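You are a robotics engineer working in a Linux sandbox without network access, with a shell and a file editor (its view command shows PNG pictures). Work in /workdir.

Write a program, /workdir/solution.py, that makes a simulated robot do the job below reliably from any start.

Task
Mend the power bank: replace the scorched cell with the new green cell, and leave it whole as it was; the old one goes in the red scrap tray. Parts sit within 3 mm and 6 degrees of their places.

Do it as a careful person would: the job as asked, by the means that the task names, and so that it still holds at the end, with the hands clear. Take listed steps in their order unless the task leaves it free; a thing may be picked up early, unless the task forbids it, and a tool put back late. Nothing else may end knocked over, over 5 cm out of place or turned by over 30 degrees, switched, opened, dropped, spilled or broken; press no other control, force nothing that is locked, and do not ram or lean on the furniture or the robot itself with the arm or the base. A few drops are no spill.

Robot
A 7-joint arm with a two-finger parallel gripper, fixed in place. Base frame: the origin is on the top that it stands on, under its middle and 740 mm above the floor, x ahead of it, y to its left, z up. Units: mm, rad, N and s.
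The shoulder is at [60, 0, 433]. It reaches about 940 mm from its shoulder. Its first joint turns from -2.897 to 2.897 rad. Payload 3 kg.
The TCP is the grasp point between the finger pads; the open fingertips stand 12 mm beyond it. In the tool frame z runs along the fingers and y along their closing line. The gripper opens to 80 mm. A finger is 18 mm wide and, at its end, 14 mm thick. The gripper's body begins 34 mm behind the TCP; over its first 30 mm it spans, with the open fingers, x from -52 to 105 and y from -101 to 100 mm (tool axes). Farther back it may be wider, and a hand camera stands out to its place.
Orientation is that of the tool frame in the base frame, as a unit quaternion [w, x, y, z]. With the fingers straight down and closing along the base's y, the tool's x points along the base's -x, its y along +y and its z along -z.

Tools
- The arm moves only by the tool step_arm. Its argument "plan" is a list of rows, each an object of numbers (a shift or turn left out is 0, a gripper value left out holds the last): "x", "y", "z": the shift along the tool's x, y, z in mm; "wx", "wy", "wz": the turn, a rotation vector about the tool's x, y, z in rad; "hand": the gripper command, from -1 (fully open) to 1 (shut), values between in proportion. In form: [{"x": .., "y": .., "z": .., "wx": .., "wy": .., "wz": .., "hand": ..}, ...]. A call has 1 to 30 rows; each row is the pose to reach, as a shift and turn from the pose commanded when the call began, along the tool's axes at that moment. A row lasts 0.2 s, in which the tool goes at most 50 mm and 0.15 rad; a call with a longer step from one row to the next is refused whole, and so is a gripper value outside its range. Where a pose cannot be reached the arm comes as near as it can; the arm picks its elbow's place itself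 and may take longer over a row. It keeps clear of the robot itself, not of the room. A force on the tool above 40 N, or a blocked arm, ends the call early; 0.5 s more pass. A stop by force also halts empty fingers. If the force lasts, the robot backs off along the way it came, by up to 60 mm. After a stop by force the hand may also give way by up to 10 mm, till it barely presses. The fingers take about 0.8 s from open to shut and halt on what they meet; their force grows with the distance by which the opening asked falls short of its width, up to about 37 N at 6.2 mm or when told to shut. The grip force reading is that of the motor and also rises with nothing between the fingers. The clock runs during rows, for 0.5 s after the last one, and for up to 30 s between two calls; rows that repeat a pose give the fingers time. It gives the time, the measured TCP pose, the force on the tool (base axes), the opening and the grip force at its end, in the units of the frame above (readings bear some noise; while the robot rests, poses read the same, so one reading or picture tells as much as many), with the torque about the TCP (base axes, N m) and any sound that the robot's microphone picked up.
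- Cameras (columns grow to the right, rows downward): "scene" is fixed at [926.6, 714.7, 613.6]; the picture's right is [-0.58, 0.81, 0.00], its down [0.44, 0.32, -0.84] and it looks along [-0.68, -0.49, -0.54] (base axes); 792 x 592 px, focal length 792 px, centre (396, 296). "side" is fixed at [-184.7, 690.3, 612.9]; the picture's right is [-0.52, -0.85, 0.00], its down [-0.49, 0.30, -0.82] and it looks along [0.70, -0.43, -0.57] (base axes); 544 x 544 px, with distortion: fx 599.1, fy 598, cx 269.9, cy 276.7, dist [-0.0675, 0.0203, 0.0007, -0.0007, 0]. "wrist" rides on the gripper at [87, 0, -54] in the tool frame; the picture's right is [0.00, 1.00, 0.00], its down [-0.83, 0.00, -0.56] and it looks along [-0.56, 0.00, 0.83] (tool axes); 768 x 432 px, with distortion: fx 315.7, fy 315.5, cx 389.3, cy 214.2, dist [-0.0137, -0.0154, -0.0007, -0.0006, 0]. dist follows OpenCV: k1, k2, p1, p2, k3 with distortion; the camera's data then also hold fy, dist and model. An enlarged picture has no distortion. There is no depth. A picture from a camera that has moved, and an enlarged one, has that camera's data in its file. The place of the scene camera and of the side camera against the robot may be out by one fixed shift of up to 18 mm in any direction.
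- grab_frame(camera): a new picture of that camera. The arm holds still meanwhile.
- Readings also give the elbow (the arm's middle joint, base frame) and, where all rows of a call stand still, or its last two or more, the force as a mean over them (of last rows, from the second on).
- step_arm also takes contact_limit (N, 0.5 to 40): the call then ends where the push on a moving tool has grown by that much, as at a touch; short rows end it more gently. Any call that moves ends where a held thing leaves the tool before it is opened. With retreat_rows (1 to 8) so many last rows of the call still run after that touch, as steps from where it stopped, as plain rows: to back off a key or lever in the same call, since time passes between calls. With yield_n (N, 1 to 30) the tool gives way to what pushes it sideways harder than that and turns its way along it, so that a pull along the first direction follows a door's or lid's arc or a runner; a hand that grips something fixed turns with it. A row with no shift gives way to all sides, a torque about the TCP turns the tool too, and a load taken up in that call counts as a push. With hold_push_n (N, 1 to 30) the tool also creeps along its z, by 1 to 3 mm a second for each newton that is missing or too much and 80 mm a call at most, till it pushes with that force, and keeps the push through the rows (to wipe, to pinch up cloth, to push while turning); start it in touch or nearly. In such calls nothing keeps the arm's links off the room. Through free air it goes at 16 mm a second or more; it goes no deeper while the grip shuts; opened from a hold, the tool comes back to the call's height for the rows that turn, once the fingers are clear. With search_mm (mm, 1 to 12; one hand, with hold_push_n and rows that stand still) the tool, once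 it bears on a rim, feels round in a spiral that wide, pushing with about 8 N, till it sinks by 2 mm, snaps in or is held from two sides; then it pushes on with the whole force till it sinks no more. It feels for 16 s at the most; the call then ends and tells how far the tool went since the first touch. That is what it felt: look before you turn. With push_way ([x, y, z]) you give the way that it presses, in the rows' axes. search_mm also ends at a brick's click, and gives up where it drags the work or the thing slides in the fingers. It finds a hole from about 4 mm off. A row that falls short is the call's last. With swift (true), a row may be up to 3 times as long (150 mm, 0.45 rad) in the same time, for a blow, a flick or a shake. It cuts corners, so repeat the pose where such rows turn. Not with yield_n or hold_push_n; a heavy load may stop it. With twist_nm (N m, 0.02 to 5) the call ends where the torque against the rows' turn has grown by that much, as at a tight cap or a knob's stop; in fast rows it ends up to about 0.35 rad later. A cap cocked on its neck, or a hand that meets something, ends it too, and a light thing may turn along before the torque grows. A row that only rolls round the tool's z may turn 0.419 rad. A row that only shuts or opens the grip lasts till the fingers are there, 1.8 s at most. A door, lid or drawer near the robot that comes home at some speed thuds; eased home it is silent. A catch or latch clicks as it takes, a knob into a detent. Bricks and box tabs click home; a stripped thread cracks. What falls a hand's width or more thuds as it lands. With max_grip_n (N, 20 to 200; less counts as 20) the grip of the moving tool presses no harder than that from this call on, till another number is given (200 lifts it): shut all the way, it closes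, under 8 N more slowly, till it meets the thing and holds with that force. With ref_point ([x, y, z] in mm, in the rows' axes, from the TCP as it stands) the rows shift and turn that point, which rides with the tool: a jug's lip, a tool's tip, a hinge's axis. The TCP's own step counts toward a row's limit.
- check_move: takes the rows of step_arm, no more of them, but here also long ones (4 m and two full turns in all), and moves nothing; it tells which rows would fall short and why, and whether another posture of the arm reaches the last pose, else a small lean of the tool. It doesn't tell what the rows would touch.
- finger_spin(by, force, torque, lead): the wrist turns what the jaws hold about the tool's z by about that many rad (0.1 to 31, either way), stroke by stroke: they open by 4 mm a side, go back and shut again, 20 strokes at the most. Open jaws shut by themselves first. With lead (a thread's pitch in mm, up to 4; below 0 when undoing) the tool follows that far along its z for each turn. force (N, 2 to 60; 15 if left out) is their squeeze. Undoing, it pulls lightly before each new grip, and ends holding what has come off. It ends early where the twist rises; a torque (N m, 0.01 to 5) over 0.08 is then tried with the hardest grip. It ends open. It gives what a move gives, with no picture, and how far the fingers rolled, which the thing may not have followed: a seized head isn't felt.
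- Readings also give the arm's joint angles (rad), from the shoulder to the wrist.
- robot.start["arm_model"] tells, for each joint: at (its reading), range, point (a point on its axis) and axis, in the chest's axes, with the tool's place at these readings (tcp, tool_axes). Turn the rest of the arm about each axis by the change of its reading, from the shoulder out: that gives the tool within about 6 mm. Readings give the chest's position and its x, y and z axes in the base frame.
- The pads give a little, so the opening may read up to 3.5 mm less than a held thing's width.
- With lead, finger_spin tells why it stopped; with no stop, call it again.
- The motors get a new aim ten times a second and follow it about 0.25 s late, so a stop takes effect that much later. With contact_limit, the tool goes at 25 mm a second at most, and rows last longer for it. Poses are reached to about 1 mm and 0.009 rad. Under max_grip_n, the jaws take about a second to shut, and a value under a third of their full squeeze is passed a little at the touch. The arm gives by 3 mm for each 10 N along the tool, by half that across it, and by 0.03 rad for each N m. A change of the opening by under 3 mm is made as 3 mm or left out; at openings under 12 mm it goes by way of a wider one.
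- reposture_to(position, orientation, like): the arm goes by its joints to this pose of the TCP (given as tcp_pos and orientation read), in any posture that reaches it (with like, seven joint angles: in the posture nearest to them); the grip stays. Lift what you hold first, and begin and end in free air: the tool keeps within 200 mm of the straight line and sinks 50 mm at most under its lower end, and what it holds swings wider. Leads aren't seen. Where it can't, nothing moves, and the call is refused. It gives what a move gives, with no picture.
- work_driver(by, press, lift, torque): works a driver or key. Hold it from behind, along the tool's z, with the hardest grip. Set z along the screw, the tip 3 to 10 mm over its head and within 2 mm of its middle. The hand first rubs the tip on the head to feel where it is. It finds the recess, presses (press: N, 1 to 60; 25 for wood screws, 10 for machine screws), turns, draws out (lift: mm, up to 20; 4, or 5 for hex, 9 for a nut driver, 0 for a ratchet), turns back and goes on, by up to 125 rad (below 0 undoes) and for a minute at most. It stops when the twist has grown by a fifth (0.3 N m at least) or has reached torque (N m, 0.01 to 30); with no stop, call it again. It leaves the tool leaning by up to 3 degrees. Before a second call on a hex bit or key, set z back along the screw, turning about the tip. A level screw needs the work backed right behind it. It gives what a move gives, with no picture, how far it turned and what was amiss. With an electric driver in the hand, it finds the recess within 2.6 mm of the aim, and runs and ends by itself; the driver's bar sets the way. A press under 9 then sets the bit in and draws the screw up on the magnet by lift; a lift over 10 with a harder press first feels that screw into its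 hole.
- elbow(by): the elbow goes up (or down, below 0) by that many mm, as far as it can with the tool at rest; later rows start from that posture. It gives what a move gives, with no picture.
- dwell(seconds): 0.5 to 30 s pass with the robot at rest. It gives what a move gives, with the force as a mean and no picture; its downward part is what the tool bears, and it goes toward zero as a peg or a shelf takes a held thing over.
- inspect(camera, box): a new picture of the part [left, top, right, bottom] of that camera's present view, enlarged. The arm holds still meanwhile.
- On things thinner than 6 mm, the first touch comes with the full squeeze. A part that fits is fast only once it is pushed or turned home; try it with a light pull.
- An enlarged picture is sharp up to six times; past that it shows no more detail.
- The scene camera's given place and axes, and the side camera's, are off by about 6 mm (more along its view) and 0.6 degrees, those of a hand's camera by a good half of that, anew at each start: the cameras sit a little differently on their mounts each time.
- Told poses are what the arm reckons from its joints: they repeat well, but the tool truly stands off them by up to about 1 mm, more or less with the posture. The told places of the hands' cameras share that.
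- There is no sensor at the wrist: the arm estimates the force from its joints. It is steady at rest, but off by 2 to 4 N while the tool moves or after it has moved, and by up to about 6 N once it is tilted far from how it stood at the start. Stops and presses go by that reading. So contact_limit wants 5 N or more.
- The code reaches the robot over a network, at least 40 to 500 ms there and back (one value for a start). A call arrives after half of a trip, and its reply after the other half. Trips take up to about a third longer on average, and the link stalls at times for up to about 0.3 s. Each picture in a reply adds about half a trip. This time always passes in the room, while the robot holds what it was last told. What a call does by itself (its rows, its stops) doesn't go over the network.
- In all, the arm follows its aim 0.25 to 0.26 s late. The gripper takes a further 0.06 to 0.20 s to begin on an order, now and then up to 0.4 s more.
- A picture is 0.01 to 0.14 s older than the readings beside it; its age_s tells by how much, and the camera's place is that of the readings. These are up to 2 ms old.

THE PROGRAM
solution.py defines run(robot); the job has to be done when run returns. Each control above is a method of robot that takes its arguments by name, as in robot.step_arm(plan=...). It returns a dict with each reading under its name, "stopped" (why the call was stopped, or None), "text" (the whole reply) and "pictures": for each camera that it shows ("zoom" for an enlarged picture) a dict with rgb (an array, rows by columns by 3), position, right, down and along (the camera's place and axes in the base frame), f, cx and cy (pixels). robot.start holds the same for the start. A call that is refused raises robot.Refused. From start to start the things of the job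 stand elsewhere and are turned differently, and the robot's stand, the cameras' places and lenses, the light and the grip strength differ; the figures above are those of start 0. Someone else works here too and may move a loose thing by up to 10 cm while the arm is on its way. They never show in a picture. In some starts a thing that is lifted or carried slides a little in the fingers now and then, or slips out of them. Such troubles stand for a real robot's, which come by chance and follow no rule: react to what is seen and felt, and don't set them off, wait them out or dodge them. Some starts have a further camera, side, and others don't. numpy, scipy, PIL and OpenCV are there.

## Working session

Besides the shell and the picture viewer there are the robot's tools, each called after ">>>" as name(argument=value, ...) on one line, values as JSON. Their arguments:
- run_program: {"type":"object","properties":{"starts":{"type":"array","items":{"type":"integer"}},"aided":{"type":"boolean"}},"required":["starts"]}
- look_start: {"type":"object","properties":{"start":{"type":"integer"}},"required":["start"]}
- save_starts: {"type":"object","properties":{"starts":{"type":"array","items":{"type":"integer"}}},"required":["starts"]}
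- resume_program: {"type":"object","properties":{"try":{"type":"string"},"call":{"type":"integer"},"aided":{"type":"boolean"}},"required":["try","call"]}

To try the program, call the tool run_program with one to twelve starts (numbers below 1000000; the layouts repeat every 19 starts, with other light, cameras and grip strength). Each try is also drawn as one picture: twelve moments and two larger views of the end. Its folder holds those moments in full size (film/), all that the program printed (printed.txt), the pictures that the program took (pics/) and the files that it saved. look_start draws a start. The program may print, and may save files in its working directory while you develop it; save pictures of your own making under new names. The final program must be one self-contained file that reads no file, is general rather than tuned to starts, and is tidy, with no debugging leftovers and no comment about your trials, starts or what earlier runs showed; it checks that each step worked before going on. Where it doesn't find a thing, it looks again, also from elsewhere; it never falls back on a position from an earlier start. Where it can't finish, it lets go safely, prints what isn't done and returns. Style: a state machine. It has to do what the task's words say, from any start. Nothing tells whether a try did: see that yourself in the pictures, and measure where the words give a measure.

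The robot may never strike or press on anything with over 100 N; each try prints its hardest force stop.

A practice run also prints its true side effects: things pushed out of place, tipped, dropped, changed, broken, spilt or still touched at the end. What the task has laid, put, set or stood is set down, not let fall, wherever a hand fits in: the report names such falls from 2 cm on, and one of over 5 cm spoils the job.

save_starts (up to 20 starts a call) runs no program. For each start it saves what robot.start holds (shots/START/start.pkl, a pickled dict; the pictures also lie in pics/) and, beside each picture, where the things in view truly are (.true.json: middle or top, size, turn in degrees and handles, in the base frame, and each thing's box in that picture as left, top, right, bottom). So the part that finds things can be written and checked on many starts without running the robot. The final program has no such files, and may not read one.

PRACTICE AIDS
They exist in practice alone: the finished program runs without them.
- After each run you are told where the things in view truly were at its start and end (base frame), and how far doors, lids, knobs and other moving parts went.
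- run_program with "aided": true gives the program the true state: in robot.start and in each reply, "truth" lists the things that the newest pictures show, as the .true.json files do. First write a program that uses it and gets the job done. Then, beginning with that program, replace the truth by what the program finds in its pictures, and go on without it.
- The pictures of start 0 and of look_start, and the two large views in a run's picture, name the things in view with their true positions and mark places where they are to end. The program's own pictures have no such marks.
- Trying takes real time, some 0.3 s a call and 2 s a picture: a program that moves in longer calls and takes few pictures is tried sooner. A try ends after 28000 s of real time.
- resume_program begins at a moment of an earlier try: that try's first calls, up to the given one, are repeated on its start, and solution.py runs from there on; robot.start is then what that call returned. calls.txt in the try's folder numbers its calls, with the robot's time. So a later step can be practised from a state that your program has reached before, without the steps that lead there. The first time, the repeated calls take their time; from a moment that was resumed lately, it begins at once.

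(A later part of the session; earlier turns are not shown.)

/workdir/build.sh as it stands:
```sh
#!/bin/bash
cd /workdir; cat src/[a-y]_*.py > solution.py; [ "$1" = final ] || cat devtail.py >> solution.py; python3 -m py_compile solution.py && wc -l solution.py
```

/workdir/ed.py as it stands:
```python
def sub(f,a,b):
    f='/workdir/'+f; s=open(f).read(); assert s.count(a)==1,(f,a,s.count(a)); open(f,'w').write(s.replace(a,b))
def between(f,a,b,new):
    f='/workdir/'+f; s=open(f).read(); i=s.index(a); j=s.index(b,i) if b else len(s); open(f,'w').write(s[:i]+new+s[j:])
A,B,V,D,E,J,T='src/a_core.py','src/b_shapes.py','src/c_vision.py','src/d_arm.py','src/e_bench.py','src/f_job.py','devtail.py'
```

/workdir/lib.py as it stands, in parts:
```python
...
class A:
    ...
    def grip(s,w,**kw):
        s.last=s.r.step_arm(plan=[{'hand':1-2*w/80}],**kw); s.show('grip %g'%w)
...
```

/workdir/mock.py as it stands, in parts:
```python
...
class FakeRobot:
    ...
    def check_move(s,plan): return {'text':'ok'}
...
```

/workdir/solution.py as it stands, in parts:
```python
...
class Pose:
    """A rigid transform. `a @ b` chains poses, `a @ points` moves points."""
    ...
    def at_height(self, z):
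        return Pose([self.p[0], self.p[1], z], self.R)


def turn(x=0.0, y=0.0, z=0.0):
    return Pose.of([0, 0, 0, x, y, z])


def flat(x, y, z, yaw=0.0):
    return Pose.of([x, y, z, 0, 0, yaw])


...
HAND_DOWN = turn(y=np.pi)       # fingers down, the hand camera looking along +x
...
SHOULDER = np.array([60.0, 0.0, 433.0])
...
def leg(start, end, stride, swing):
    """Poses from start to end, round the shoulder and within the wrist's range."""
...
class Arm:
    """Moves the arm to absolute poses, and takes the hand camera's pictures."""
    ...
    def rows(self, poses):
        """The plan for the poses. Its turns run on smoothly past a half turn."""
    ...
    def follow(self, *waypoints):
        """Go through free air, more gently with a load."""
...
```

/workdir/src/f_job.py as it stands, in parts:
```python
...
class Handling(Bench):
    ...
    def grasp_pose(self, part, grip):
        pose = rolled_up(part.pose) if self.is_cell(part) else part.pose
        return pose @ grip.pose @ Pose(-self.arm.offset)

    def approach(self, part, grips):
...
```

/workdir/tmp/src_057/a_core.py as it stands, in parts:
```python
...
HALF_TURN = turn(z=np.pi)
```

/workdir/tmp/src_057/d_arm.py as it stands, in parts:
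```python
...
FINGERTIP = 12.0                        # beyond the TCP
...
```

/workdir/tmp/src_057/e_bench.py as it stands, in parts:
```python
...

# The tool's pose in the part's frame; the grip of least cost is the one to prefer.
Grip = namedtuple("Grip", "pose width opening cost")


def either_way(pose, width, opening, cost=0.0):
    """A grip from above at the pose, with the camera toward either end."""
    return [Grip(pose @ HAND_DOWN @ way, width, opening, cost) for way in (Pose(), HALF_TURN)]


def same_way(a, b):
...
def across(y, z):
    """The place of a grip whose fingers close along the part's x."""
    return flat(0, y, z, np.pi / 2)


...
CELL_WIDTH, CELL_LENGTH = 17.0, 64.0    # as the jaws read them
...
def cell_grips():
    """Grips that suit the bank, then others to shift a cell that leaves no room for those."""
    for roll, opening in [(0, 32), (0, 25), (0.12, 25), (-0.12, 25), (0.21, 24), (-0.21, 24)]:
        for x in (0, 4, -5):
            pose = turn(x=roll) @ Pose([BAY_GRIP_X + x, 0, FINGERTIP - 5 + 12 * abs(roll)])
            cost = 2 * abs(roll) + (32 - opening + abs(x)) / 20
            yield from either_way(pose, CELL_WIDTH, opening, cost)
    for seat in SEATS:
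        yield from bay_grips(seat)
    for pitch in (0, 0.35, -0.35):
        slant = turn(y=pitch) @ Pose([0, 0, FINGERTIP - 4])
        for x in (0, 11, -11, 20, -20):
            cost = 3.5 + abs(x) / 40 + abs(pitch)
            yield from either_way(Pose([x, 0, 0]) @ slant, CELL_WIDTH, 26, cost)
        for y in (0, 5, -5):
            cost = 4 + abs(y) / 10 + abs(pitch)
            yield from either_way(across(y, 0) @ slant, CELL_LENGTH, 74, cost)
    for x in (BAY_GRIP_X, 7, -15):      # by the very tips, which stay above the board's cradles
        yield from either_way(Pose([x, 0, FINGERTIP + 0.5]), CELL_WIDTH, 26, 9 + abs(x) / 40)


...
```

>>> run_program(starts=[4000,4001,4003,4006,4011,3012], aided=true)

```text
start 4000: the program ran to its end; ended at 334 s after 217 calls; force stops 0; side effects: none; picture: runs/058_start4000/film.png
truly, at the start (base frame, mm): green cell middle [247.0, 254.0, 15.0], turned 16.0 degrees; power bank lid middle [475.0, 280.0, 49.0], turned -180.0 degrees; red scrap tray top [290.0, 365.0, 10.0], turned -180.0 degrees; power bank leaflet middle [539.0, -22.0, 133.0], turned -175.0 degrees; clamped power bank middle [475.0, 280.0, 29.0], turned -180.0 degrees; blue job board middle [475.0, 265.0, 9.0], turned -180.0 degrees
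truly, at the end (base frame, mm): green cell middle [491.0, 295.0, 45.0], turned 180.0 degrees; power bank lid middle [475.0, 280.0, 49.0], turned -180.0 degrees; scorched cell middle [288.0, 366.0, 19.0], turned -180.0 degrees; red scrap tray top [290.0, 365.0, 10.0], turned -180.0 degrees; clamped power bank middle [475.0, 280.0, 29.0], turned -180.0 degrees; blue job board middle [475.0, 265.0, 9.0], turned -180.0 degrees; scrap tray middle [290.0, 365.0, 19.0], turned -180.0 degrees; power bank leaflet middle [539.0, -22.0, 133.0], turned -175.0 degrees
The power bank is mended and the scorched cell is in the scrap tray.

start 4001: the program ran to its end; ended at 308 s after 261 calls; force stops 0; side effects: none; picture: runs/058_start4001/film.png
truly, at the start (base frame, mm): green cell middle [242.0, 267.0, 15.0], turned -51.0 degrees; power bank lid middle [475.0, 280.0, 49.0], turned -180.0 degrees; red scrap tray top [290.0, 365.0, 10.0], turned -180.0 degrees; power bank leaflet middle [441.0, -34.0, 133.0], turned 178.0 degrees; clamped power bank middle [475.0, 280.0, 29.0], turned -180.0 degrees; blue job board middle [475.0, 265.0, 9.0], turned -180.0 degrees
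truly, at the end (base frame, mm): green cell middle [491.0, 296.0, 45.0], turned -180.0 degrees; power bank lid middle [475.0, 280.0, 49.0], turned -180.0 degrees; scorched cell middle [288.0, 364.0, 19.0], turned -180.0 degrees; red scrap tray top [290.0, 365.0, 10.0], turned -180.0 degrees; clamped power bank middle [475.0, 280.0, 29.0], turned 180.0 degrees; blue job board middle [475.0, 265.0, 9.0], turned -180.0 degrees; scrap tray middle [290.0, 365.0, 19.0], turned -180.0 degrees; power bank leaflet middle [441.0, -34.0, 133.0], turned 178.0 degrees
While putting the lid back: the lid is not where it was expected.
While putting the lid back: the lid has to be gripped anew.
The power bank is mended and the scorched cell is in the scrap tray.

start 4003: the program ran to its end; ended at 259 s after 250 calls; force stops 0; side effects: none; picture: runs/058_start4003/film.png
truly, at the start (base frame, mm): green cell middle [259.0, 257.0, 15.0], turned -98.0 degrees; power bank lid middle [475.0, 280.0, 49.0], turned -180.0 degrees; red scrap tray top [290.0, 365.0, 10.0], turned -180.0 degrees; power bank leaflet middle [488.0, -27.0, 133.0], turned 174.0 degrees; clamped power bank middle [475.0, 280.0, 29.0], turned -180.0 degrees; blue job board middle [475.0, 265.0, 9.0], turned -180.0 degrees; scrap tray middle [290.0, 365.0, 19.0], turned -180.0 degrees
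truly, at the end (base frame, mm): green cell middle [491.0, 295.0, 45.0], turned 180.0 degrees; power bank lid middle [475.0, 280.0, 49.0], turned 180.0 degrees; scorched cell middle [290.0, 361.0, 19.0], turned -180.0 degrees; red scrap tray top [290.0, 365.0, 10.0], turned -180.0 degrees; clamped power bank middle [475.0, 280.0, 29.0], turned 180.0 degrees; blue job board middle [475.0, 265.0, 9.0], turned 180.0 degrees; scrap tray middle [290.0, 365.0, 19.0], turned -180.0 degrees; power bank leaflet middle [488.0, -27.0, 133.0], turned 174.0 degrees
The power bank is mended and the scorched cell is in the scrap tray.

start 4006: the program ran to its end; ended at 260 s after 241 calls; force stops 0; side effects: none; picture: runs/058_start4006/film.png
truly, at the start (base frame, mm): green cell middle [262.0, -6.0, 15.0], turned -122.0 degrees; power bank lid middle [463.0, -138.0, 49.0], turned 135.0 degrees; red scrap tray top [392.0, 53.0, 10.0], turned 135.0 degrees; clamped power bank middle [463.0, -138.0, 29.0], turned 135.0 degrees; blue job board middle [453.0, -148.0, 9.0], turned 135.0 degrees; scrap tray middle [392.0, 53.0, 19.0], turned 135.0 degrees; power bank leaflet middle [232.0, -331.0, 133.0], turned 136.0 degrees
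truly, at the end (base frame, mm): green cell middle [485.0, -138.0, 45.0], turned 135.0 degrees; power bank lid middle [463.0, -138.0, 49.0], turned 135.0 degrees; scorched cell middle [391.0, 52.0, 19.0], turned 135.0 degrees; red scrap tray top [392.0, 53.0, 10.0], turned 135.0 degrees; clamped power bank middle [463.0, -138.0, 29.0], turned 135.0 degrees; blue job board middle [453.0, -149.0, 9.0], turned 135.0 degrees; scrap tray middle [392.0, 53.0, 19.0], turned 135.0 degrees; power bank leaflet middle [232.0, -331.0, 133.0], turned 136.0 degrees
The power bank is mended and the scorched cell is in the scrap tray.

start 4011: the program ran to its end; ended at 245 s after 220 calls; force stops 0; side effects: none; picture: runs/058_start4011/film.png
truly, at the start (base frame, mm): green cell middle [214.0, 267.0, 15.0], turned -85.0 degrees; power bank lid middle [425.0, 280.0, 49.0], turned -180.0 degrees; red scrap tray top [240.0, 365.0, 10.0], turned -180.0 degrees; scrap tray middle [240.0, 365.0, 19.0], turned -180.0 degrees; clamped power bank middle [425.0, 280.0, 29.0], turned -180.0 degrees; blue job board middle [425.0, 265.0, 9.0], turned -180.0 degrees
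truly, at the end (base frame, mm): green cell middle [441.0, 295.0, 45.0], turned -180.0 degrees; power bank lid middle [425.0, 280.0, 49.0], turned -180.0 degrees; scorched cell middle [240.0, 363.0, 19.0], turned 180.0 degrees; red scrap tray top [240.0, 365.0, 10.0], turned 180.0 degrees; clamped power bank middle [425.0, 280.0, 29.0], turned 180.0 degrees; blue job board middle [425.0, 265.0, 9.0], turned 180.0 degrees; scrap tray middle [240.0, 365.0, 19.0], turned 180.0 degrees; power bank leaflet middle [401.0, -27.0, 133.0], turned 172.0 degrees
The power bank is mended and the scorched cell is in the scrap tray.

start 3012: the program ran to its end; ended at 364 s after 239 calls; force stops 0; side effects: none; picture: runs/058_start3012/film.png
truly, at the start (base frame, mm): green cell middle [247.0, 254.0, 15.0], turned 16.0 degrees; power bank lid middle [475.0, 280.0, 49.0], turned -180.0 degrees; red scrap tray top [290.0, 365.0, 10.0], turned -180.0 degrees; power bank leaflet middle [539.0, -22.0, 133.0], turned -175.0 degrees; clamped power bank middle [475.0, 280.0, 29.0], turned -180.0 degrees; blue job board middle [475.0, 265.0, 9.0], turned -180.0 degrees
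truly, at the end (base frame, mm): green cell middle [491.0, 295.0, 45.0], turned 180.0 degrees; power bank lid middle [475.0, 280.0, 49.0], turned -180.0 degrees; scorched cell middle [290.0, 365.0, 19.0], turned 180.0 degrees; red scrap tray top [290.0, 365.0, 10.0], turned 180.0 degrees; clamped power bank middle [475.0, 280.0, 29.0], turned 180.0 degrees; blue job board middle [475.0, 265.0, 9.0], turned 180.0 degrees; scrap tray middle [290.0, 365.0, 19.0], turned 180.0 degrees; power bank leaflet middle [539.0, -22.0, 133.0], turned -175.0 degrees
While putting in the new cell: the new cell has left the fingers.
The power bank is mended and the scorched cell is in the scrap tray.
```

```bash
cd /workdir; for d in runs/058_*; do echo $d; grep "MISS\|FIT_" $d/log.txt | cut -c1-110; done
```

```text
runs/058_start3012
[171] FIT_STRAP
[192]   MISS3 (0, 0) [-0.43  0.06 -1.34 -0.11 -0.4   0.34]
[200] FIT_LID
[221]   MISS0 [  0.04  -0.04 -13.78  -0.11  -0.23  -0.11]
[222]   MISS1 [  0.04  -0.04 -13.88  -0.11  -0.23  -0.11]
[223]   MISS2 [-0.01 -0.05 -8.28 -0.11 -0.23  0.  ]
[224]   MISS3 (0, 0) [ 0.85 -0.16 -0.69 -0.11 -0.11  0.  ]
runs/058_start4000
[149] FIT_STRAP
[170]   MISS3 (0, 0) [-0.38  0.12 -1.76 -0.11  0.06  0.11]
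[178] FIT_LID
[199]   MISS0 [  0.24  -0.14 -13.34   0.06  -0.29  -0.06]
[200]   MISS1 [  0.14  -0.04 -13.54  -0.06   0.29  -0.17]
[201]   MISS2 [-0.07  0.38 -8.74 -0.06  0.29 -0.06]
[202]   MISS3 (0, 0) [-0.7   0.2  -0.34 -0.06  0.17 -0.06]
runs/058_start4001
[149] FIT_STRAP
[170]   MISS3 (0, 0) [-1.18 -0.15 -1.41 -0.   -0.17  0.17]
[178] FIT_LID
[185] FIT_LID
[216] FIT_LID
[237]   MISS0 [ -0.53   0.14 -14.55   0.17   0.23  -0.06]
[244]   MISS1 [ -0.22   0.26 -13.65  -0.29  -0.11  -0.06]
[245]   MISS2 [-0.31 -0.1  -9.24 -0.29 -0.11 -0.06]
[246]   MISS3 (0, 0) [-0.2  -0.01 -1.04 -0.17 -0.11 -0.06]
runs/058_start4003
[149] FIT_STRAP
[170]   MISS3 (0, 0) [-0.57  0.1  -1.17 -0.06  0.17  0.11]
[178] FIT_LID
[201]   MISS0 [ -0.37  -0.2  -13.88  -0.11   0.17   0.06]
[208]   MISS1 [  0.03  -0.01 -13.78  -0.11   0.17   0.06]
[209]   MISS2 [ -0.36   0.1  -10.68   0.23   0.06   0.06]
[209]   MISS3 (0, 0) [ -0.36   0.1  -10.68   0.23   0.06   0.06]
[213]   MISS0 [  0.03   0.07 -13.96  -0.06  -0.34  -0.34]
[215]   MISS1 [ -0.07  -0.03 -14.66   0.17  -0.11   0.  ]
[216]   MISS2 [ -0.06   0.07 -10.86   0.29  -0.11   0.  ]
[216]   MISS3 (0.5, 0.6) [ -0.06   0.07 -10.86   0.29  -0.11   0.  ]
[220]   MISS0 [ -0.03   0.91 -13.65   0.11   0.     0.  ]
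[227]   MISS1 [ -0.73   0.01 -13.74   0.11   0.     0.  ]
[228]   MISS2 [ -0.82  -0.49 -10.44  -0.34   0.11  -0.11]
[228]   MISS3 (-0.5, -0.6) [ -0.82  -0.49 -10.44  -0.34   0.11  -0.11]
[232]   MISS0 [  0.25  -0.45 -13.73  -0.4   -0.17  -0.17]
[233]   MISS1 [  0.15  -0.25 -13.43  -0.06   0.29   0.29]
[234]   MISS2 [-0.13 -0.24 -8.43 -0.06  0.29  0.29]
[235]   MISS3 (0, 0) [-0.21 -0.33 -1.23 -0.06  0.29  0.29]
runs/058_start4006
[148] FIT_STRAP
[169]   MISS3 (0, 0) [-0.3  -0.02 -1.25  0.17 -0.   -0.29]
[177] FIT_LID
[198]   MISS0 [ -0.33   0.69 -13.7   -0.34   0.06  -0.06]
[200]   MISS1 [  0.09   0.12 -13.9    0.    -0.34   0.11]
[201]   MISS2 [  0.38   0.53 -11.     0.06  -0.23   0.11]
[201]   MISS3 (0, 0) [  0.38   0.53 -11.     0.06  -0.23   0.11]
[205]   MISS0 [ -0.34  -0.16 -13.65  -0.06   0.17   0.06]
[212]   MISS1 [  0.09  -0.02 -13.85  -0.06   0.17   0.06]
[213]   MISS2 [ -0.06  -0.17 -10.85   0.06   0.06   0.06]
[213]   MISS3 (0.5, 0.6) [ -0.06  -0.17 -10.85   0.06   0.06   0.06]
[217]   MISS0 [  0.45   0.53 -13.77  -0.06   0.23   0.06]
[224]   MISS1 [ -0.05   0.04 -14.27  -0.06   0.23   0.06]
[225]   MISS2 [-0.26 -0.17 -9.37 -0.06  0.23  0.06]
[226]   MISS3 (-0.5, -0.6) [-0.25  0.38 -1.27  0.06  0.06  0.06]
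runs/058_start4011
[147] FIT_STRAP
[168]   MISS3 (0, 0) [-0.41  0.61 -1.11  0.11  0.23  0.  ]
[176] FIT_LID
[197]   MISS0 [  0.21   0.37 -14.06   0.11   0.     0.11]
[203]   MISS1 [ -0.19   0.17 -13.96   0.11   0.    -0.  ]
[204]   MISS2 [-0.28 -0.33 -8.76  0.    0.   -0.  ]
[205]   MISS3 (0, 0) [-0.46 -0.63 -1.16  0.11  0.   -0.  ]
```

```bash
cd /workdir; cp tmp/src_057/*.py src/; ./build.sh final; md5sum solution.py tmp/final_057.py
```

```text
1728 solution.py
070e3075861badf42900a141072bc4b9  solution.py
070e3075861badf42900a141072bc4b9  tmp/final_057.py
```

>>> run_program(starts=[5012,5013,5014,5015,5016,5017,5018,5019,5020,5021,5022,5023])

```text
start 5012: the program ran to its end; ended at 440 s after 310 calls; force stops 0; side effects: none; picture: runs/059_start5012/film.png
truly, at the start (base frame, mm): green cell middle [250.0, 243.0, 17.0], turned -25.0 degrees; power bank lid middle [475.0, 280.0, 49.0], turned -180.0 degrees; red scrap tray top [290.0, 365.0, 10.0], turned -180.0 degrees; scrap tray middle [290.0, 365.0, 19.0], turned -180.0 degrees; clamped power bank middle [475.0, 280.0, 29.0], turned -180.0 degrees; blue job board middle [475.0, 265.0, 9.0], turned -180.0 degrees; power bank leaflet middle [378.0, -24.0, 133.0], turned 174.0 degrees
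truly, at the end (base frame, mm): green cell middle [491.0, 296.0, 45.0], turned -180.0 degrees; power bank lid middle [475.0, 280.0, 49.0], turned 180.0 degrees; scorched cell middle [289.0, 363.0, 19.0], turned 180.0 degrees; red scrap tray top [290.0, 365.0, 10.0], turned 180.0 degrees; clamped power bank middle [475.0, 280.0, 29.0], turned 180.0 degrees; blue job board middle [475.0, 265.0, 9.0], turned 180.0 degrees; scrap tray middle [290.0, 365.0, 19.0], turned 180.0 degrees; power bank leaflet middle [378.0, -24.0, 133.0], turned 174.0 degrees
While putting the scorched cell in the scrap tray: the scorched cell has left the fingers.
While putting the strap back: the strap has to be gripped anew.
While putting the strap back: the strap has to be gripped anew.
The power bank is mended and the scorched cell is in the scrap tray.

start 5013: the program ran to its end; ended at 327 s after 270 calls; force stops 0; side effects: none; picture: runs/059_start5013/film.png
truly, at the start (base frame, mm): green cell middle [262.0, -6.0, 15.0], turned -122.0 degrees; power bank lid middle [463.0, -138.0, 49.0], turned 135.0 degrees; red scrap tray top [392.0, 53.0, 10.0], turned 135.0 degrees; scrap tray middle [392.0, 53.0, 19.0], turned 135.0 degrees
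truly, at the end (base frame, mm): green cell middle [485.0, -138.0, 45.0], turned 135.0 degrees; power bank lid middle [463.0, -138.0, 49.0], turned 135.0 degrees; scorched cell middle [390.0, 52.0, 19.0], turned 135.0 degrees; red scrap tray top [392.0, 53.0, 10.0], turned 135.0 degrees; clamped power bank middle [463.0, -138.0, 29.0], turned 135.0 degrees; blue job board middle [453.0, -148.0, 9.0], turned 135.0 degrees; scrap tray middle [392.0, 53.0, 19.0], turned 135.0 degrees; power bank leaflet middle [232.0, -331.0, 133.0], turned 136.0 degrees
While taking off the lid: the lid has left the fingers.
While taking off the lid: the lid has left the fingers.
The power bank is mended and the scorched cell is in the scrap tray.

start 5014: the program ran to its end; ended at 227 s after 221 calls; force stops 0; side effects: none; picture: runs/059_start5014/film.png
truly, at the start (base frame, mm): green cell middle [203.0, 274.0, 15.0], turned -27.0 degrees; power bank lid middle [425.0, 280.0, 49.0], turned -180.0 degrees; red scrap tray top [240.0, 365.0, 10.0], turned -180.0 degrees; scrap tray middle [240.0, 365.0, 19.0], turned -180.0 degrees; clamped power bank middle [425.0, 280.0, 29.0], turned -180.0 degrees; blue job board middle [425.0, 265.0, 9.0], turned -180.0 degrees
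truly, at the end (base frame, mm): green cell middle [441.0, 295.0, 45.0], turned -180.0 degrees; power bank lid middle [425.0, 280.0, 49.0], turned -180.0 degrees; scorched cell middle [241.0, 362.0, 19.0], turned 180.0 degrees; red scrap tray top [240.0, 365.0, 10.0], turned -180.0 degrees; clamped power bank middle [425.0, 280.0, 29.0], turned 180.0 degrees; blue job board middle [425.0, 265.0, 9.0], turned 180.0 degrees; scrap tray middle [240.0, 365.0, 19.0], turned -180.0 degrees; power bank leaflet middle [421.0, -36.0, 133.0], turned -177.0 degrees
The power bank is mended and the scorched cell is in the scrap tray.

start 5015: the program ran to its end; ended at 234 s after 224 calls; force stops 0; side effects: none; picture: runs/059_start5015/film.png
truly, at the start (base frame, mm): green cell middle [479.0, 391.0, 15.0], turned -71.0 degrees; power bank lid middle [475.0, 280.0, 49.0], turned -180.0 degrees; red scrap tray top [290.0, 365.0, 10.0], turned -180.0 degrees; power bank leaflet middle [407.0, -38.0, 133.0], turned 178.0 degrees; clamped power bank middle [475.0, 280.0, 29.0], turned -180.0 degrees; blue job board middle [475.0, 265.0, 9.0], turned -180.0 degrees
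truly, at the end (base frame, mm): green cell middle [491.0, 295.0, 45.0], turned 180.0 degrees; power bank lid middle [475.0, 280.0, 49.0], turned 180.0 degrees; scorched cell middle [290.0, 362.0, 19.0], turned -180.0 degrees; red scrap tray top [290.0, 365.0, 10.0], turned -180.0 degrees; clamped power bank middle [475.0, 280.0, 29.0], turned 180.0 degrees; blue job board middle [475.0, 265.0, 9.0], turned 180.0 degrees; scrap tray middle [290.0, 365.0, 19.0], turned -180.0 degrees; power bank leaflet middle [407.0, -38.0, 133.0], turned 178.0 degrees
The power bank is mended and the scorched cell is in the scrap tray.

start 5016: the program ran to its end; ended at 231 s after 212 calls; force stops 0; side effects: none; picture: runs/059_start5016/film.png
truly, at the start (base frame, mm): green cell middle [235.0, 282.0, 15.0], turned 173.0 degrees; power bank lid middle [475.0, 280.0, 49.0], turned -180.0 degrees; red scrap tray top [290.0, 365.0, 10.0], turned -180.0 degrees; power bank leaflet middle [397.0, -27.0, 133.0], turned 171.0 degrees; clamped power bank middle [475.0, 280.0, 29.0], turned -180.0 degrees; blue job board middle [475.0, 265.0, 9.0], turned -180.0 degrees; scrap tray middle [290.0, 365.0, 19.0], turned -180.0 degrees
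truly, at the end (base frame, mm): green cell middle [491.0, 295.0, 45.0], turned 180.0 degrees; power bank lid middle [475.0, 280.0, 49.0], turned 180.0 degrees; scorched cell middle [289.0, 365.0, 19.0], turned -180.0 degrees; red scrap tray top [290.0, 365.0, 10.0], turned -180.0 degrees; clamped power bank middle [475.0, 280.0, 29.0], turned -180.0 degrees; blue job board middle [475.0, 265.0, 9.0], turned 180.0 degrees; scrap tray middle [290.0, 365.0, 19.0], turned -180.0 degrees; power bank leaflet middle [397.0, -27.0, 133.0], turned 171.0 degrees
The power bank is mended and the scorched cell is in the scrap tray.

start 5017: the program ran to its end; ended at 237 s after 216 calls; force stops 0; side effects: none; picture: runs/059_start5017/film.png
truly, at the start (base frame, mm): green cell middle [293.0, -50.0, 15.0], turned -162.0 degrees; power bank lid middle [499.0, -173.0, 49.0], turned 135.0 degrees; red scrap tray top [428.0, 18.0, 10.0], turned 135.0 degrees; scrap tray middle [428.0, 18.0, 19.0], turned 135.0 degrees; clamped power bank middle [499.0, -173.0, 29.0], turned 135.0 degrees; blue job board middle [488.0, -184.0, 9.0], turned 135.0 degrees
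truly, at the end (base frame, mm): green cell middle [521.0, -174.0, 45.0], turned 135.0 degrees; power bank lid middle [499.0, -173.0, 49.0], turned 135.0 degrees; scorched cell middle [427.0, 18.0, 19.0], turned 135.0 degrees; red scrap tray top [428.0, 18.0, 10.0], turned 135.0 degrees; clamped power bank middle [499.0, -173.0, 29.0], turned 135.0 degrees; blue job board middle [488.0, -184.0, 9.0], turned 135.0 degrees; scrap tray middle [428.0, 18.0, 19.0], turned 135.0 degrees; power bank leaflet middle [329.0, -427.0, 133.0], turned 129.0 degrees
The power bank is mended and the scorched cell is in the scrap tray.

start 5018: the program ran to its end; ended at 293 s after 246 calls; force stops 0; side effects: none; picture: runs/059_start5018/film.png
truly, at the start (base frame, mm): green cell middle [214.0, 267.0, 15.0], turned -85.0 degrees; power bank lid middle [425.0, 280.0, 49.0], turned -180.0 degrees; red scrap tray top [240.0, 365.0, 10.0], turned -180.0 degrees; clamped power bank middle [425.0, 280.0, 29.0], turned -180.0 degrees; blue job board middle [425.0, 265.0, 9.0], turned -180.0 degrees; scrap tray middle [240.0, 365.0, 19.0], turned -180.0 degrees; power bank leaflet middle [401.0, -27.0, 133.0], turned 172.0 degrees
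truly, at the end (base frame, mm): green cell middle [441.0, 295.0, 45.0], turned -180.0 degrees; power bank lid middle [425.0, 280.0, 49.0], turned 180.0 degrees; scorched cell middle [239.0, 362.0, 19.0], turned -180.0 degrees; red scrap tray top [240.0, 365.0, 10.0], turned 180.0 degrees; clamped power bank middle [425.0, 280.0, 29.0], turned -180.0 degrees; blue job board middle [425.0, 265.0, 9.0], turned 180.0 degrees; scrap tray middle [240.0, 365.0, 19.0], turned 180.0 degrees; power bank leaflet middle [401.0, -27.0, 133.0], turned 172.0 degrees
While taking off the lid: the lid has left the fingers.
While putting the lid back: the lid is not where it was expected.
The power bank is mended and the scorched cell is in the scrap tray.

start 5019: the program ran to its end; ended at 330 s after 300 calls; force stops 0; side effects: none; picture: runs/059_start5019/film.png
truly, at the start (base frame, mm): green cell middle [580.0, 143.0, 15.0], turned 89.0 degrees; power bank lid middle [475.0, 180.0, 49.0], turned -180.0 degrees; red scrap tray top [290.0, 265.0, 10.0], turned -180.0 degrees; clamped power bank middle [475.0, 180.0, 29.0], turned -180.0 degrees; blue job board middle [475.0, 165.0, 9.0], turned -180.0 degrees; scrap tray middle [290.0, 265.0, 19.0], turned -180.0 degrees; power bank leaflet middle [499.0, -126.0, 133.0], turned 174.0 degrees
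truly, at the end (base frame, mm): green cell middle [491.0, 195.0, 45.0], turned -180.0 degrees; power bank lid middle [475.0, 180.0, 49.0], turned -180.0 degrees; scorched cell middle [291.0, 262.0, 19.0], turned -180.0 degrees; red scrap tray top [290.0, 265.0, 10.0], turned -180.0 degrees; clamped power bank middle [475.0, 180.0, 29.0], turned 180.0 degrees; blue job board middle [475.0, 165.0, 9.0], turned 180.0 degrees; scrap tray middle [290.0, 265.0, 19.0], turned -180.0 degrees; power bank leaflet middle [499.0, -126.0, 133.0], turned 174.0 degrees
While putting in the new cell: the new cell has to be gripped anew.
While putting the lid back: the lid is not where it was expected.
While putting the lid back: the lid has to be gripped anew.
While putting the lid back: the lid has left the fingers.
The power bank is mended and the scorched cell is in the scrap tray.

start 5020: the program ran to its end; ended at 336 s after 243 calls; force stops 0; side effects: none; picture: runs/059_start5020/film.png
truly, at the start (base frame, mm): green cell middle [303.0, -61.0, 15.0], turned 24.0 degrees; power bank lid middle [499.0, -173.0, 49.0], turned 135.0 degrees; red scrap tray top [428.0, 18.0, 10.0], turned 135.0 degrees; scrap tray middle [428.0, 18.0, 19.0], turned 135.0 degrees; clamped power bank middle [499.0, -173.0, 29.0], turned 135.0 degrees; blue job board middle [488.0, -184.0, 9.0], turned 135.0 degrees
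truly, at the end (base frame, mm): green cell middle [521.0, -173.0, 45.0], turned 135.0 degrees; power bank lid middle [498.0, -173.0, 49.0], turned 135.0 degrees; scorched cell middle [427.0, 19.0, 19.0], turned 135.0 degrees; red scrap tray top [428.0, 18.0, 10.0], turned 135.0 degrees; clamped power bank middle [498.0, -173.0, 29.0], turned 135.0 degrees; blue job board middle [488.0, -184.0, 9.0], turned 135.0 degrees; scrap tray middle [428.0, 18.0, 19.0], turned 135.0 degrees; power bank leaflet middle [279.0, -404.0, 133.0], turned 129.0 degrees
While putting in the new cell: the new cell has to be gripped anew.
The power bank is mended and the scorched cell is in the scrap tray.

start 5021: the program ran to its end; ended at 258 s after 244 calls; force stops 0; side effects: none; picture: runs/059_start5021/film.png
truly, at the start (base frame, mm): green cell middle [241.0, 280.0, 15.0], turned 134.0 degrees; power bank lid middle [475.0, 280.0, 49.0], turned -180.0 degrees; red scrap tray top [290.0, 365.0, 10.0], turned -180.0 degrees; power bank leaflet middle [585.0, -38.0, 133.0], turned 172.0 degrees; clamped power bank middle [475.0, 280.0, 29.0], turned -180.0 degrees; blue job board middle [475.0, 265.0, 9.0], turned -180.0 degrees
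truly, at the end (base frame, mm): green cell middle [492.0, 295.0, 45.0], turned 180.0 degrees; power bank lid middle [475.0, 280.0, 49.0], turned -180.0 degrees; scorched cell middle [289.0, 361.0, 19.0], turned -180.0 degrees; red scrap tray top [290.0, 365.0, 10.0], turned -180.0 degrees; clamped power bank middle [475.0, 280.0, 29.0], turned 180.0 degrees; blue job board middle [475.0, 265.0, 9.0], turned 180.0 degrees; scrap tray middle [290.0, 365.0, 19.0], turned -180.0 degrees; power bank leaflet middle [585.0, -38.0, 133.0], turned 172.0 degrees
While putting the lid back: the lid is not where it was expected.
The power bank is mended and the scorched cell is in the scrap tray.

start 5022: the program ran to its end; ended at 282 s after 238 calls; force stops 0; side effects: none; picture: runs/059_start5022/film.png
truly, at the start (base frame, mm): green cell middle [278.0, 209.0, 15.0], turned 162.0 degrees; power bank lid middle [475.0, 280.0, 49.0], turned -180.0 degrees; red scrap tray top [290.0, 365.0, 10.0], turned -180.0 degrees; scrap tray middle [290.0, 365.0, 19.0], turned -180.0 degrees; clamped power bank middle [475.0, 280.0, 29.0], turned -180.0 degrees; blue job board middle [475.0, 265.0, 9.0], turned -180.0 degrees
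truly, at the end (base frame, mm): green cell middle [491.0, 295.0, 45.0], turned -180.0 degrees; power bank lid middle [475.0, 280.0, 49.0], turned -180.0 degrees; scorched cell middle [289.0, 362.0, 19.0], turned -180.0 degrees; red scrap tray top [290.0, 365.0, 10.0], turned -180.0 degrees; clamped power bank middle [475.0, 280.0, 29.0], turned -180.0 degrees; blue job board middle [475.0, 265.0, 9.0], turned 180.0 degrees; scrap tray middle [290.0, 365.0, 19.0], turned -180.0 degrees; power bank leaflet middle [515.0, -20.0, 133.0], turned -180.0 degrees
While putting in the new cell: the new cell has to be gripped anew.
The power bank is mended and the scorched cell is in the scrap tray.

start 5023: the program ran to its end; ended at 459 s after 695 calls; force stops 0; side effects: none; picture: runs/059_start5023/film.png
truly, at the start (base frame, mm): green cell middle [253.0, -23.0, 15.0], turned 83.0 degrees; power bank lid middle [463.0, -138.0, 49.0], turned 135.0 degrees; red scrap tray top [392.0, 53.0, 10.0], turned 135.0 degrees; power bank leaflet middle [199.0, -325.0, 133.0], turned 139.0 degrees; clamped power bank middle [463.0, -138.0, 29.0], turned 135.0 degrees; blue job board middle [453.0, -148.0, 9.0], turned 135.0 degrees
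truly, at the end (base frame, mm): green cell middle [464.0, -160.0, 45.0], turned 135.0 degrees; green cell middle [214.0, -62.0, 15.0], turned 81.0 degrees; cell strap middle [523.0, -95.0, 14.0], turned -135.0 degrees; power bank lid middle [599.0, -239.0, 20.0], turned 135.0 degrees; scorched cell middle [390.0, 51.0, 19.0], turned 135.0 degrees; red scrap tray top [392.0, 53.0, 10.0], turned 135.0 degrees; scrap tray middle [392.0, 53.0, 19.0], turned 135.0 degrees; clamped power bank middle [463.0, -138.0, 29.0], turned 135.0 degrees; blue job board middle [453.0, -148.0, 9.0], turned 135.0 degrees
While putting in the new cell: there is no way to grip the new cell.
While putting in the new cell: there is no way to grip the new cell.
While putting in the new cell: there is no way to grip the new cell.
While putting in the new cell: there is no way to grip the new cell.
While putting in the new cell: there is no way to grip the new cell.
While putting in the new cell: there is no way to grip the new cell.
While putting in the new cell: there is no way to grip the new cell.
While putting in the new cell: there is no way to grip the new cell.
While putting in the new cell: there is no way to grip the new cell.
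While putting in the new cell: there is no way to grip the new cell.
While putting in the new cell: there is no way to grip the new cell.
While putting in the new cell: there is no way to grip the new cell.
While putting in the new cell: there is no way to grip the new cell.
While putting in the new cell: there is no way to grip the new cell.
Not done: putting in the new cell; putting the strap back; putting the lid back; checking the result
```

View /workdir/runs/059_start5023/film.png

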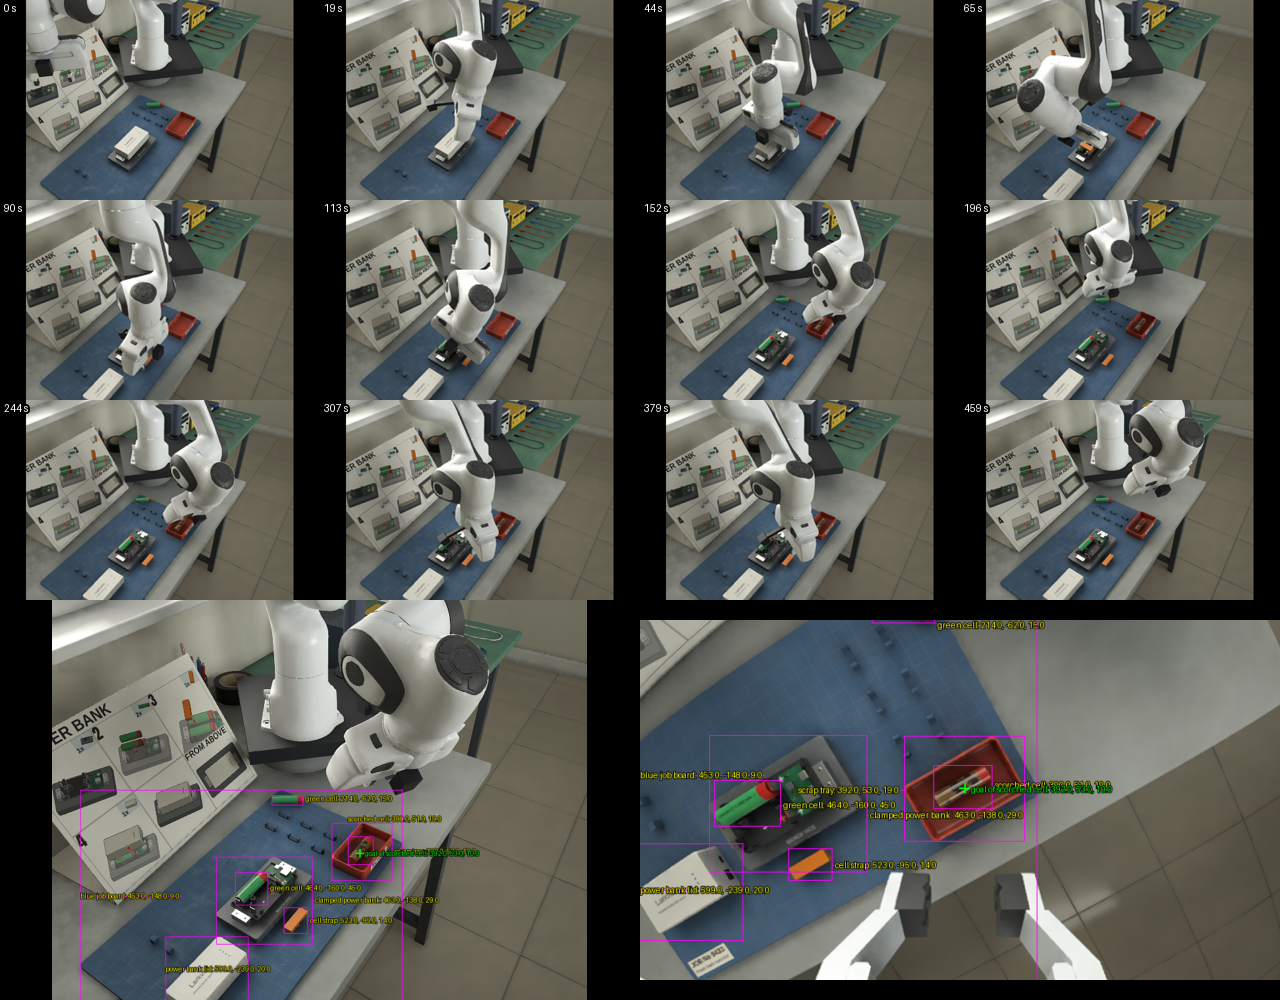

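```bash
cd /workdir; sed -n 108,175p runs/059_start5023/calls.txt | cut -c1-200; cat mock.py | head -80
```

```text
108 121.3 s step_arm
109 123.1 s step_arm
110 125.1 s step_arm
111 126.0 s step_arm
112 127.5 s step_arm
113 128.7 s step_arm
114 128.8 s check_move
115 130.4 s step_arm
116 130.6 s inspect
117 131.0 s check_move
118 132.8 s step_arm
119 132.9 s inspect
120 133.1 s inspect
121 133.3 s check_move
122 136.9 s step_arm
123 137.0 s inspect
124 138.7 s check_move
125 138.8 s check_move
126 138.9 s check_move
127 139.0 s check_move
128 139.2 s check_move
129 139.3 s check_move
130 139.4 s check_move
131 139.5 s check_move
132 139.7 s check_move
133 139.8 s check_move
134 139.9 s check_move
135 140.0 s check_move
136 140.2 s check_move
137 140.3 s check_move
138 140.5 s check_move
139 140.6 s check_move
140 140.7 s check_move
141 140.9 s check_move
142 141.0 s check_move
143 141.2 s check_move
144 141.3 s check_move
145 144.3 s step_arm
146 144.5 s inspect
147 144.7 s check_move
148 146.6 s step_arm
149 146.7 s inspect
150 146.9 s check_move
151 149.3 s step_arm
152 149.5 s inspect
153 149.7 s check_move
154 151.8 s step_arm
155 151.9 s inspect
156 152.1 s check_move
157 154.1 s step_arm
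158 154.3 s inspect
159 154.8 s check_move
160 155.2 s check_move
161 155.3 s check_move
162 155.5 s check_move
163 155.6 s check_move
164 155.7 s check_move
165 155.8 s check_move
166 156.0 s check_move
167 156.1 s check_move
168 156.2 s check_move
169 156.4 s check_move
170 156.5 s check_move
171 156.7 s check_move
172 156.8 s check_move
173 156.9 s check_move
174 157.1 s check_move
175 157.2 s check_move
exec(open('/workdir/dev.py').read())
import re
class FakeRobot:
    class Refused(Exception): pass
    def __init__(s): s.start=pickle.load(open(sorted(glob.glob('/workdir/shots/*/start.pkl'))[0],'rb'))
    def check_move(s,plan): return {'text':'ok'}
def mock(run):
    j=Job(FakeRobot())
    cal=[l for l in open(f'/workdir/runs/{run}/log.txt') if ' cal ' in l][-1]
    v=[float(x) for x in re.findall(r'-?\d+\.?\d*(?:e-?\d+)?',cal.split('cal')[1])]
    j.board=j.bank=flat(*v[6:9],np.radians(v[9]))
    j.old.home=j.new.home=SEATS[0]; j.old.pose=j.bank@SEATS[0]
    j.tray.pose=j.board@flat(-185,85,6); j.lid.pose=j.board@flat(168,24,33); j.new.pose=j.board@flat(-200,-70,15.2)
    return j
def eul(p,*a): return Pose(p,Rotation.from_euler('xyz',a,degrees=True).as_matrix())
def six(j,p):
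    p=j.board.inverse@p; return np.r_[p.p,np.degrees(Rotation.from_matrix(p.R).as_euler('xyz'))].round(1)
```

```bash
cd /workdir; ./build.sh final; cat >> solution.py <<'E'


def run(robot):
    arm = Arm(robot)
    print(robot.start["text"][:600])
    bearing = np.radians(-22)
    out = flat(*SHOULDER[:2], 0, bearing)
    for twist in (-2.3, -1.57, -0.8, 0, 0.8, 1.57, 2.3, 3.14):
        arm.follow(arm.aim.at_height(max(arm.aim.p[2], 200)))
        start = out @ Pose([330, 0, 200]) @ turn(z=twist) @ HAND_DOWN
        try: arm.follow(start)
        except Setback as e: print("start", e); continue
        print("twist", twist, arm.reading["joint angles"])
        for r in (145, 166, 190):
            row = []
            for lean in (0, 0.2, 0.35, 0.5, 0.65, 0.8):
                grasp = out @ Pose([r, 0, 15]) @ turn(y=lean) @ turn(z=twist) @ HAND_DOWN @ Pose([0, 0, -8])
                poses = [arm.aim]
                for w in (grasp @ Pose([0, 0, -45]), grasp): poses += leg(poses[-1], w, 150, 0.6)
                t = robot.check_move(plan=arm.rows(poses[1:]))["text"]
                m = re.search(r"short by ([\d.]+) mm and ([\d.]+)", t)
                row.append("ok" if "short" not in t else ("B" if "robot's body" in t else "L" if "limit" in t or "range" in t else "?") + ("n" if "no clear posture" in t else "p"))
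                if row[-1][0] == "?": print(t[:200])
            print("   r", r, row)
E
```

```text
1728 solution.py
```

>>> resume_program(try="059_start5023", call=116)

```text
start 5023: the program crashed; ended at 131 s after 0 calls; force stops 0; side effects: none; picture: runs/060_start5023/film.png
truly, at the start (base frame, mm): green cell middle [253.0, -23.0, 15.0], turned 83.0 degrees; power bank lid middle [463.0, -138.0, 49.0], turned 135.0 degrees; red scrap tray top [392.0, 53.0, 10.0], turned 135.0 degrees; power bank leaflet middle [199.0, -325.0, 133.0], turned 139.0 degrees; clamped power bank middle [463.0, -138.0, 29.0], turned 135.0 degrees; blue job board middle [453.0, -148.0, 9.0], turned 135.0 degrees
truly, at the end (base frame, mm): green cell middle [464.0, -160.0, 45.0], turned 135.0 degrees; green cell middle [253.0, -23.0, 15.0], turned 83.0 degrees; cell strap middle [523.0, -95.0, 14.0], turned -135.0 degrees; power bank lid middle [599.0, -239.0, 20.0], turned 135.0 degrees; scorched cell middle [390.0, 51.0, 19.0], turned 135.0 degrees; red scrap tray top [392.0, 53.0, 10.0], turned 135.0 degrees; scrap tray middle [392.0, 53.0, 19.0], turned 135.0 degrees; clamped power bank middle [463.0, -138.0, 29.0], turned 135.0 degrees; blue job board middle [453.0, -148.0, 9.0], turned 135.0 degrees; power bank leaflet middle [199.0, -325.0, 133.0], turned 139.0 degrees
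Traceback (most recent call last):
  File "solution.py", line 1732, in run
    arm = Arm(robot)
  File "solution.py", line 608, in __init__
    self.lens = Picture(robot.start["pictures"]["wrist"], self.eye)
                        ~~~~~~~~~~~~~~~~~~~~~~~^^^^^^^^^
KeyError: 'wrist'
```

```bash
cd /workdir; python3 - <<'E'
s=open('solution.py').read()
s=s.replace('''    arm = Arm(robot)
    print(robot.start["text"][:600])
''','''    r0 = robot.dwell(seconds=0.5); r0["pictures"] = robot.grab_frame(camera="wrist")["pictures"]; robot.start = r0
    arm = Arm(robot)
''')
open('solution.py','w').write(s)
E
```

```text
(no output)
```

>>> resume_program(try="059_start5023", call=116)

```text
start 5023: the program ran to its end; ended at 178 s after 162 calls; force stops 0; side effects: none; picture: runs/061_start5023/film.png
truly, at the start (base frame, mm): green cell middle [253.0, -23.0, 15.0], turned 83.0 degrees; power bank lid middle [463.0, -138.0, 49.0], turned 135.0 degrees; red scrap tray top [392.0, 53.0, 10.0], turned 135.0 degrees; power bank leaflet middle [199.0, -325.0, 133.0], turned 139.0 degrees; clamped power bank middle [463.0, -138.0, 29.0], turned 135.0 degrees; blue job board middle [453.0, -148.0, 9.0], turned 135.0 degrees
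truly, at the end (base frame, mm): green cell middle [464.0, -160.0, 45.0], turned 135.0 degrees; green cell middle [253.0, -23.0, 15.0], turned 83.0 degrees; cell strap middle [523.0, -95.0, 14.0], turned -135.0 degrees; power bank lid middle [599.0, -239.0, 20.0], turned 135.0 degrees; scorched cell middle [390.0, 51.0, 19.0], turned 135.0 degrees; red scrap tray top [392.0, 53.0, 10.0], turned 135.0 degrees; clamped power bank middle [463.0, -138.0, 29.0], turned 135.0 degrees; blue job board middle [453.0, -148.0, 9.0], turned 135.0 degrees; scrap tray middle [392.0, 53.0, 19.0], turned 135.0 degrees; power bank leaflet middle [199.0, -325.0, 133.0], turned 139.0 degrees
twist -2.3 [-1.3, -0.119, 1.014, 2.927, 0.356, 0.295, 2.049]
   r 145 ['Bn', 'Bn', 'ok', 'ok', 'ok', 'ok']
   r 166 ['Bn', 'ok', 'ok', 'ok', 'ok', 'ok']
   r 190 ['ok', 'ok', 'ok', 'ok', 'ok', 'ok']
twist -1.57 [-1.173, -0.103, 0.869, 2.932, 0.29, 0.29, 1.368]
   r 145 ['Bn', 'Bn', 'Bn', 'Bn', 'ok', 'ok']
   r 166 ['Bn', 'Bn', 'Bn', 'ok', 'ok', 'ok']
   r 190 ['Bn', 'ok', 'ok', 'ok', 'ok', 'ok']
twist -0.8 [-1.054, -0.093, 0.733, 2.932, 0.229, 0.29, 0.642]
   r 145 ['Bn', 'Bn', 'Bn', 'Bn', 'Bn', 'ok']
   r 166 ['Bn', 'Bn', 'Bn', 'ok', 'ok', 'ok']
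   r 190 ['Bn', 'ok', 'ok', 'ok', 'ok', 'ok']
twist 0 [-0.935, -0.089, 0.604, 2.937, 0.188, 0.284, -0.131]
   r 145 ['Bn', 'Bn', 'Bn', 'Bn', 'ok', 'ok']
   r 166 ['Bn', 'Bn', 'ok', 'ok', 'ok', 'ok']
   r 190 ['Bn', 'ok', 'ok', 'ok', 'ok', 'ok']
twist 0.8 [-0.831, -0.08, 0.485, 2.936, 0.14, 0.283, -0.901]
   r 145 ['Bn', 'Bn', 'Bn', 'Bn', 'ok', 'ok']
   r 166 ['Bn', 'Bn', 'Bn', 'ok', 'ok', 'ok']
   r 190 ['Bn', 'ok', 'ok', 'ok', 'ok', 'ok']
twist 1.57 [-0.733, -0.077, 0.38, 2.943, 0.096, 0.269, -1.637]
   r 145 ['Bn', 'Bn', 'Bn', 'Bn', 'ok', 'ok']
   r 166 ['Bn', 'Bn', 'Bn', 'ok', 'ok', 'ok']
   r 190 ['Bn', 'ok', 'ok', 'ok', 'ok', 'ok']
twist 2.3 [-0.737, -0.082, 0.387, 2.946, 0.12, 0.269, -2.379]
   r 145 ['Bn', 'Bn', 'Bn', 'Bn', 'Bn', 'ok']
   r 166 ['Bn', 'Bn', 'Bn', 'ok', 'ok', 'ok']
   r 190 ['Bn', 'ok', 'ok', 'ok', 'ok', 'ok']
twist 3.14 [-0.632, -0.077, 0.271, 2.943, 0.077, 0.274, -3.197]
would fall short: row 1, 2, 3 (row 1: joint 4, 7 at its end (1 is at the shoulder); short by 46.0 mm and 0.0 rad; no clear posture reaches the last pose from here; it does with the tool turned by [-0.
would fall short: row 1, 2, 3 (row 1: joint 4, 7 at its end (1 is at the shoulder); short by 8.0 mm and 0.0 rad; another posture of the arm reaches the last pose)
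   r 145 ['?n', '?p', 'ok', 'ok', 'ok', 'ok']
would fall short: row 1, 2, 3 (row 1: joint 4, 7 at its end (1 is at the shoulder); short by 31.0 mm and 0.0 rad; another posture of the arm reaches the last pose)
   r 166 ['?p', 'ok', 'ok', 'ok', 'ok', 'ok']
   r 190 ['ok', 'ok', 'ok', 'ok', 'ok', 'ok']
```

```bash
cd /workdir; python3 - <<'E'
exec(open('ed.py').read())
sub(E,'''# The tool's pose in the part's frame; the grip of least cost is the one to prefer.
Grip = namedtuple("Grip", "pose width opening cost")


def either_way(pose, width, opening, cost=0.0):
    """A grip from above at the pose, with the camera toward either end."""
    return [Grip(pose @ HAND_DOWN @ way, width, opening, cost) for way in (Pose(), HALF_TURN)]
''','''# The tool's pose in the part's frame; the grip of least cost is the one to prefer.
# Jaws that come down askew turn the part by that angle as they shut.
Grip = namedtuple("Grip", "pose width opening cost skew")


def either_way(pose, width, opening, cost=0.0, skew=0.0):
    """A grip from above at the pose, with the camera toward either end."""
    return [Grip(pose @ HAND_DOWN @ way, width, opening, cost, skew) for way in (Pose(), HALF_TURN)]
''')
sub(E,'''    for pitch in (0, 0.35, -0.35):
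        slant = turn(y=pitch) @ Pose([0, 0, FINGERTIP - 4])
        for x in (0, 11, -11, 20, -20):
            cost = 3.5 + abs(x) / 40 + abs(pitch)
            yield from either_way(Pose([x, 0, 0]) @ slant, CELL_WIDTH, 26, cost)
        for y in (0, 5, -5):
            cost = 4 + abs(y) / 10 + abs(pitch)
            yield from either_way(across(y, 0) @ slant, CELL_LENGTH, 74, cost)
''','''    for pitch, depth in [(0, 4), (0.35, 4), (-0.35, 4), (0.55, 2.7), (-0.55, 2.7),
                         (0.72, 1.5), (-0.72, 1.5)]:
        slant, cost = turn(y=pitch) @ Pose([0, 0, FINGERTIP - depth]), 3.5 + 3 * pitch ** 2
        for x in (0, 11, -11, 20, -20):
            yield from either_way(Pose([x, 0, 0]) @ slant, CELL_WIDTH, 26, cost + abs(x) / 40)
        for y in (0, 5, -5):
            yield from either_way(across(y, 0) @ slant, CELL_LENGTH, 74, cost + 0.5 + abs(y) / 10)
        for skew, opening in [(0.5, 42), (-0.5, 42), (0.95, 68), (-0.95, 68)]:
            yield from either_way(slant, CELL_WIDTH, opening, cost + 2 + 2 * abs(skew), skew)
''')
sub(J,'''        return pose @ grip.pose @ Pose(-self.arm.offset)
''','''        return pose @ turn(z=grip.skew) @ grip.pose @ Pose(-self.arm.offset)
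''')
E
./build.sh; awk 'length > 100' src/*.py
```

```text
1844 solution.py
```

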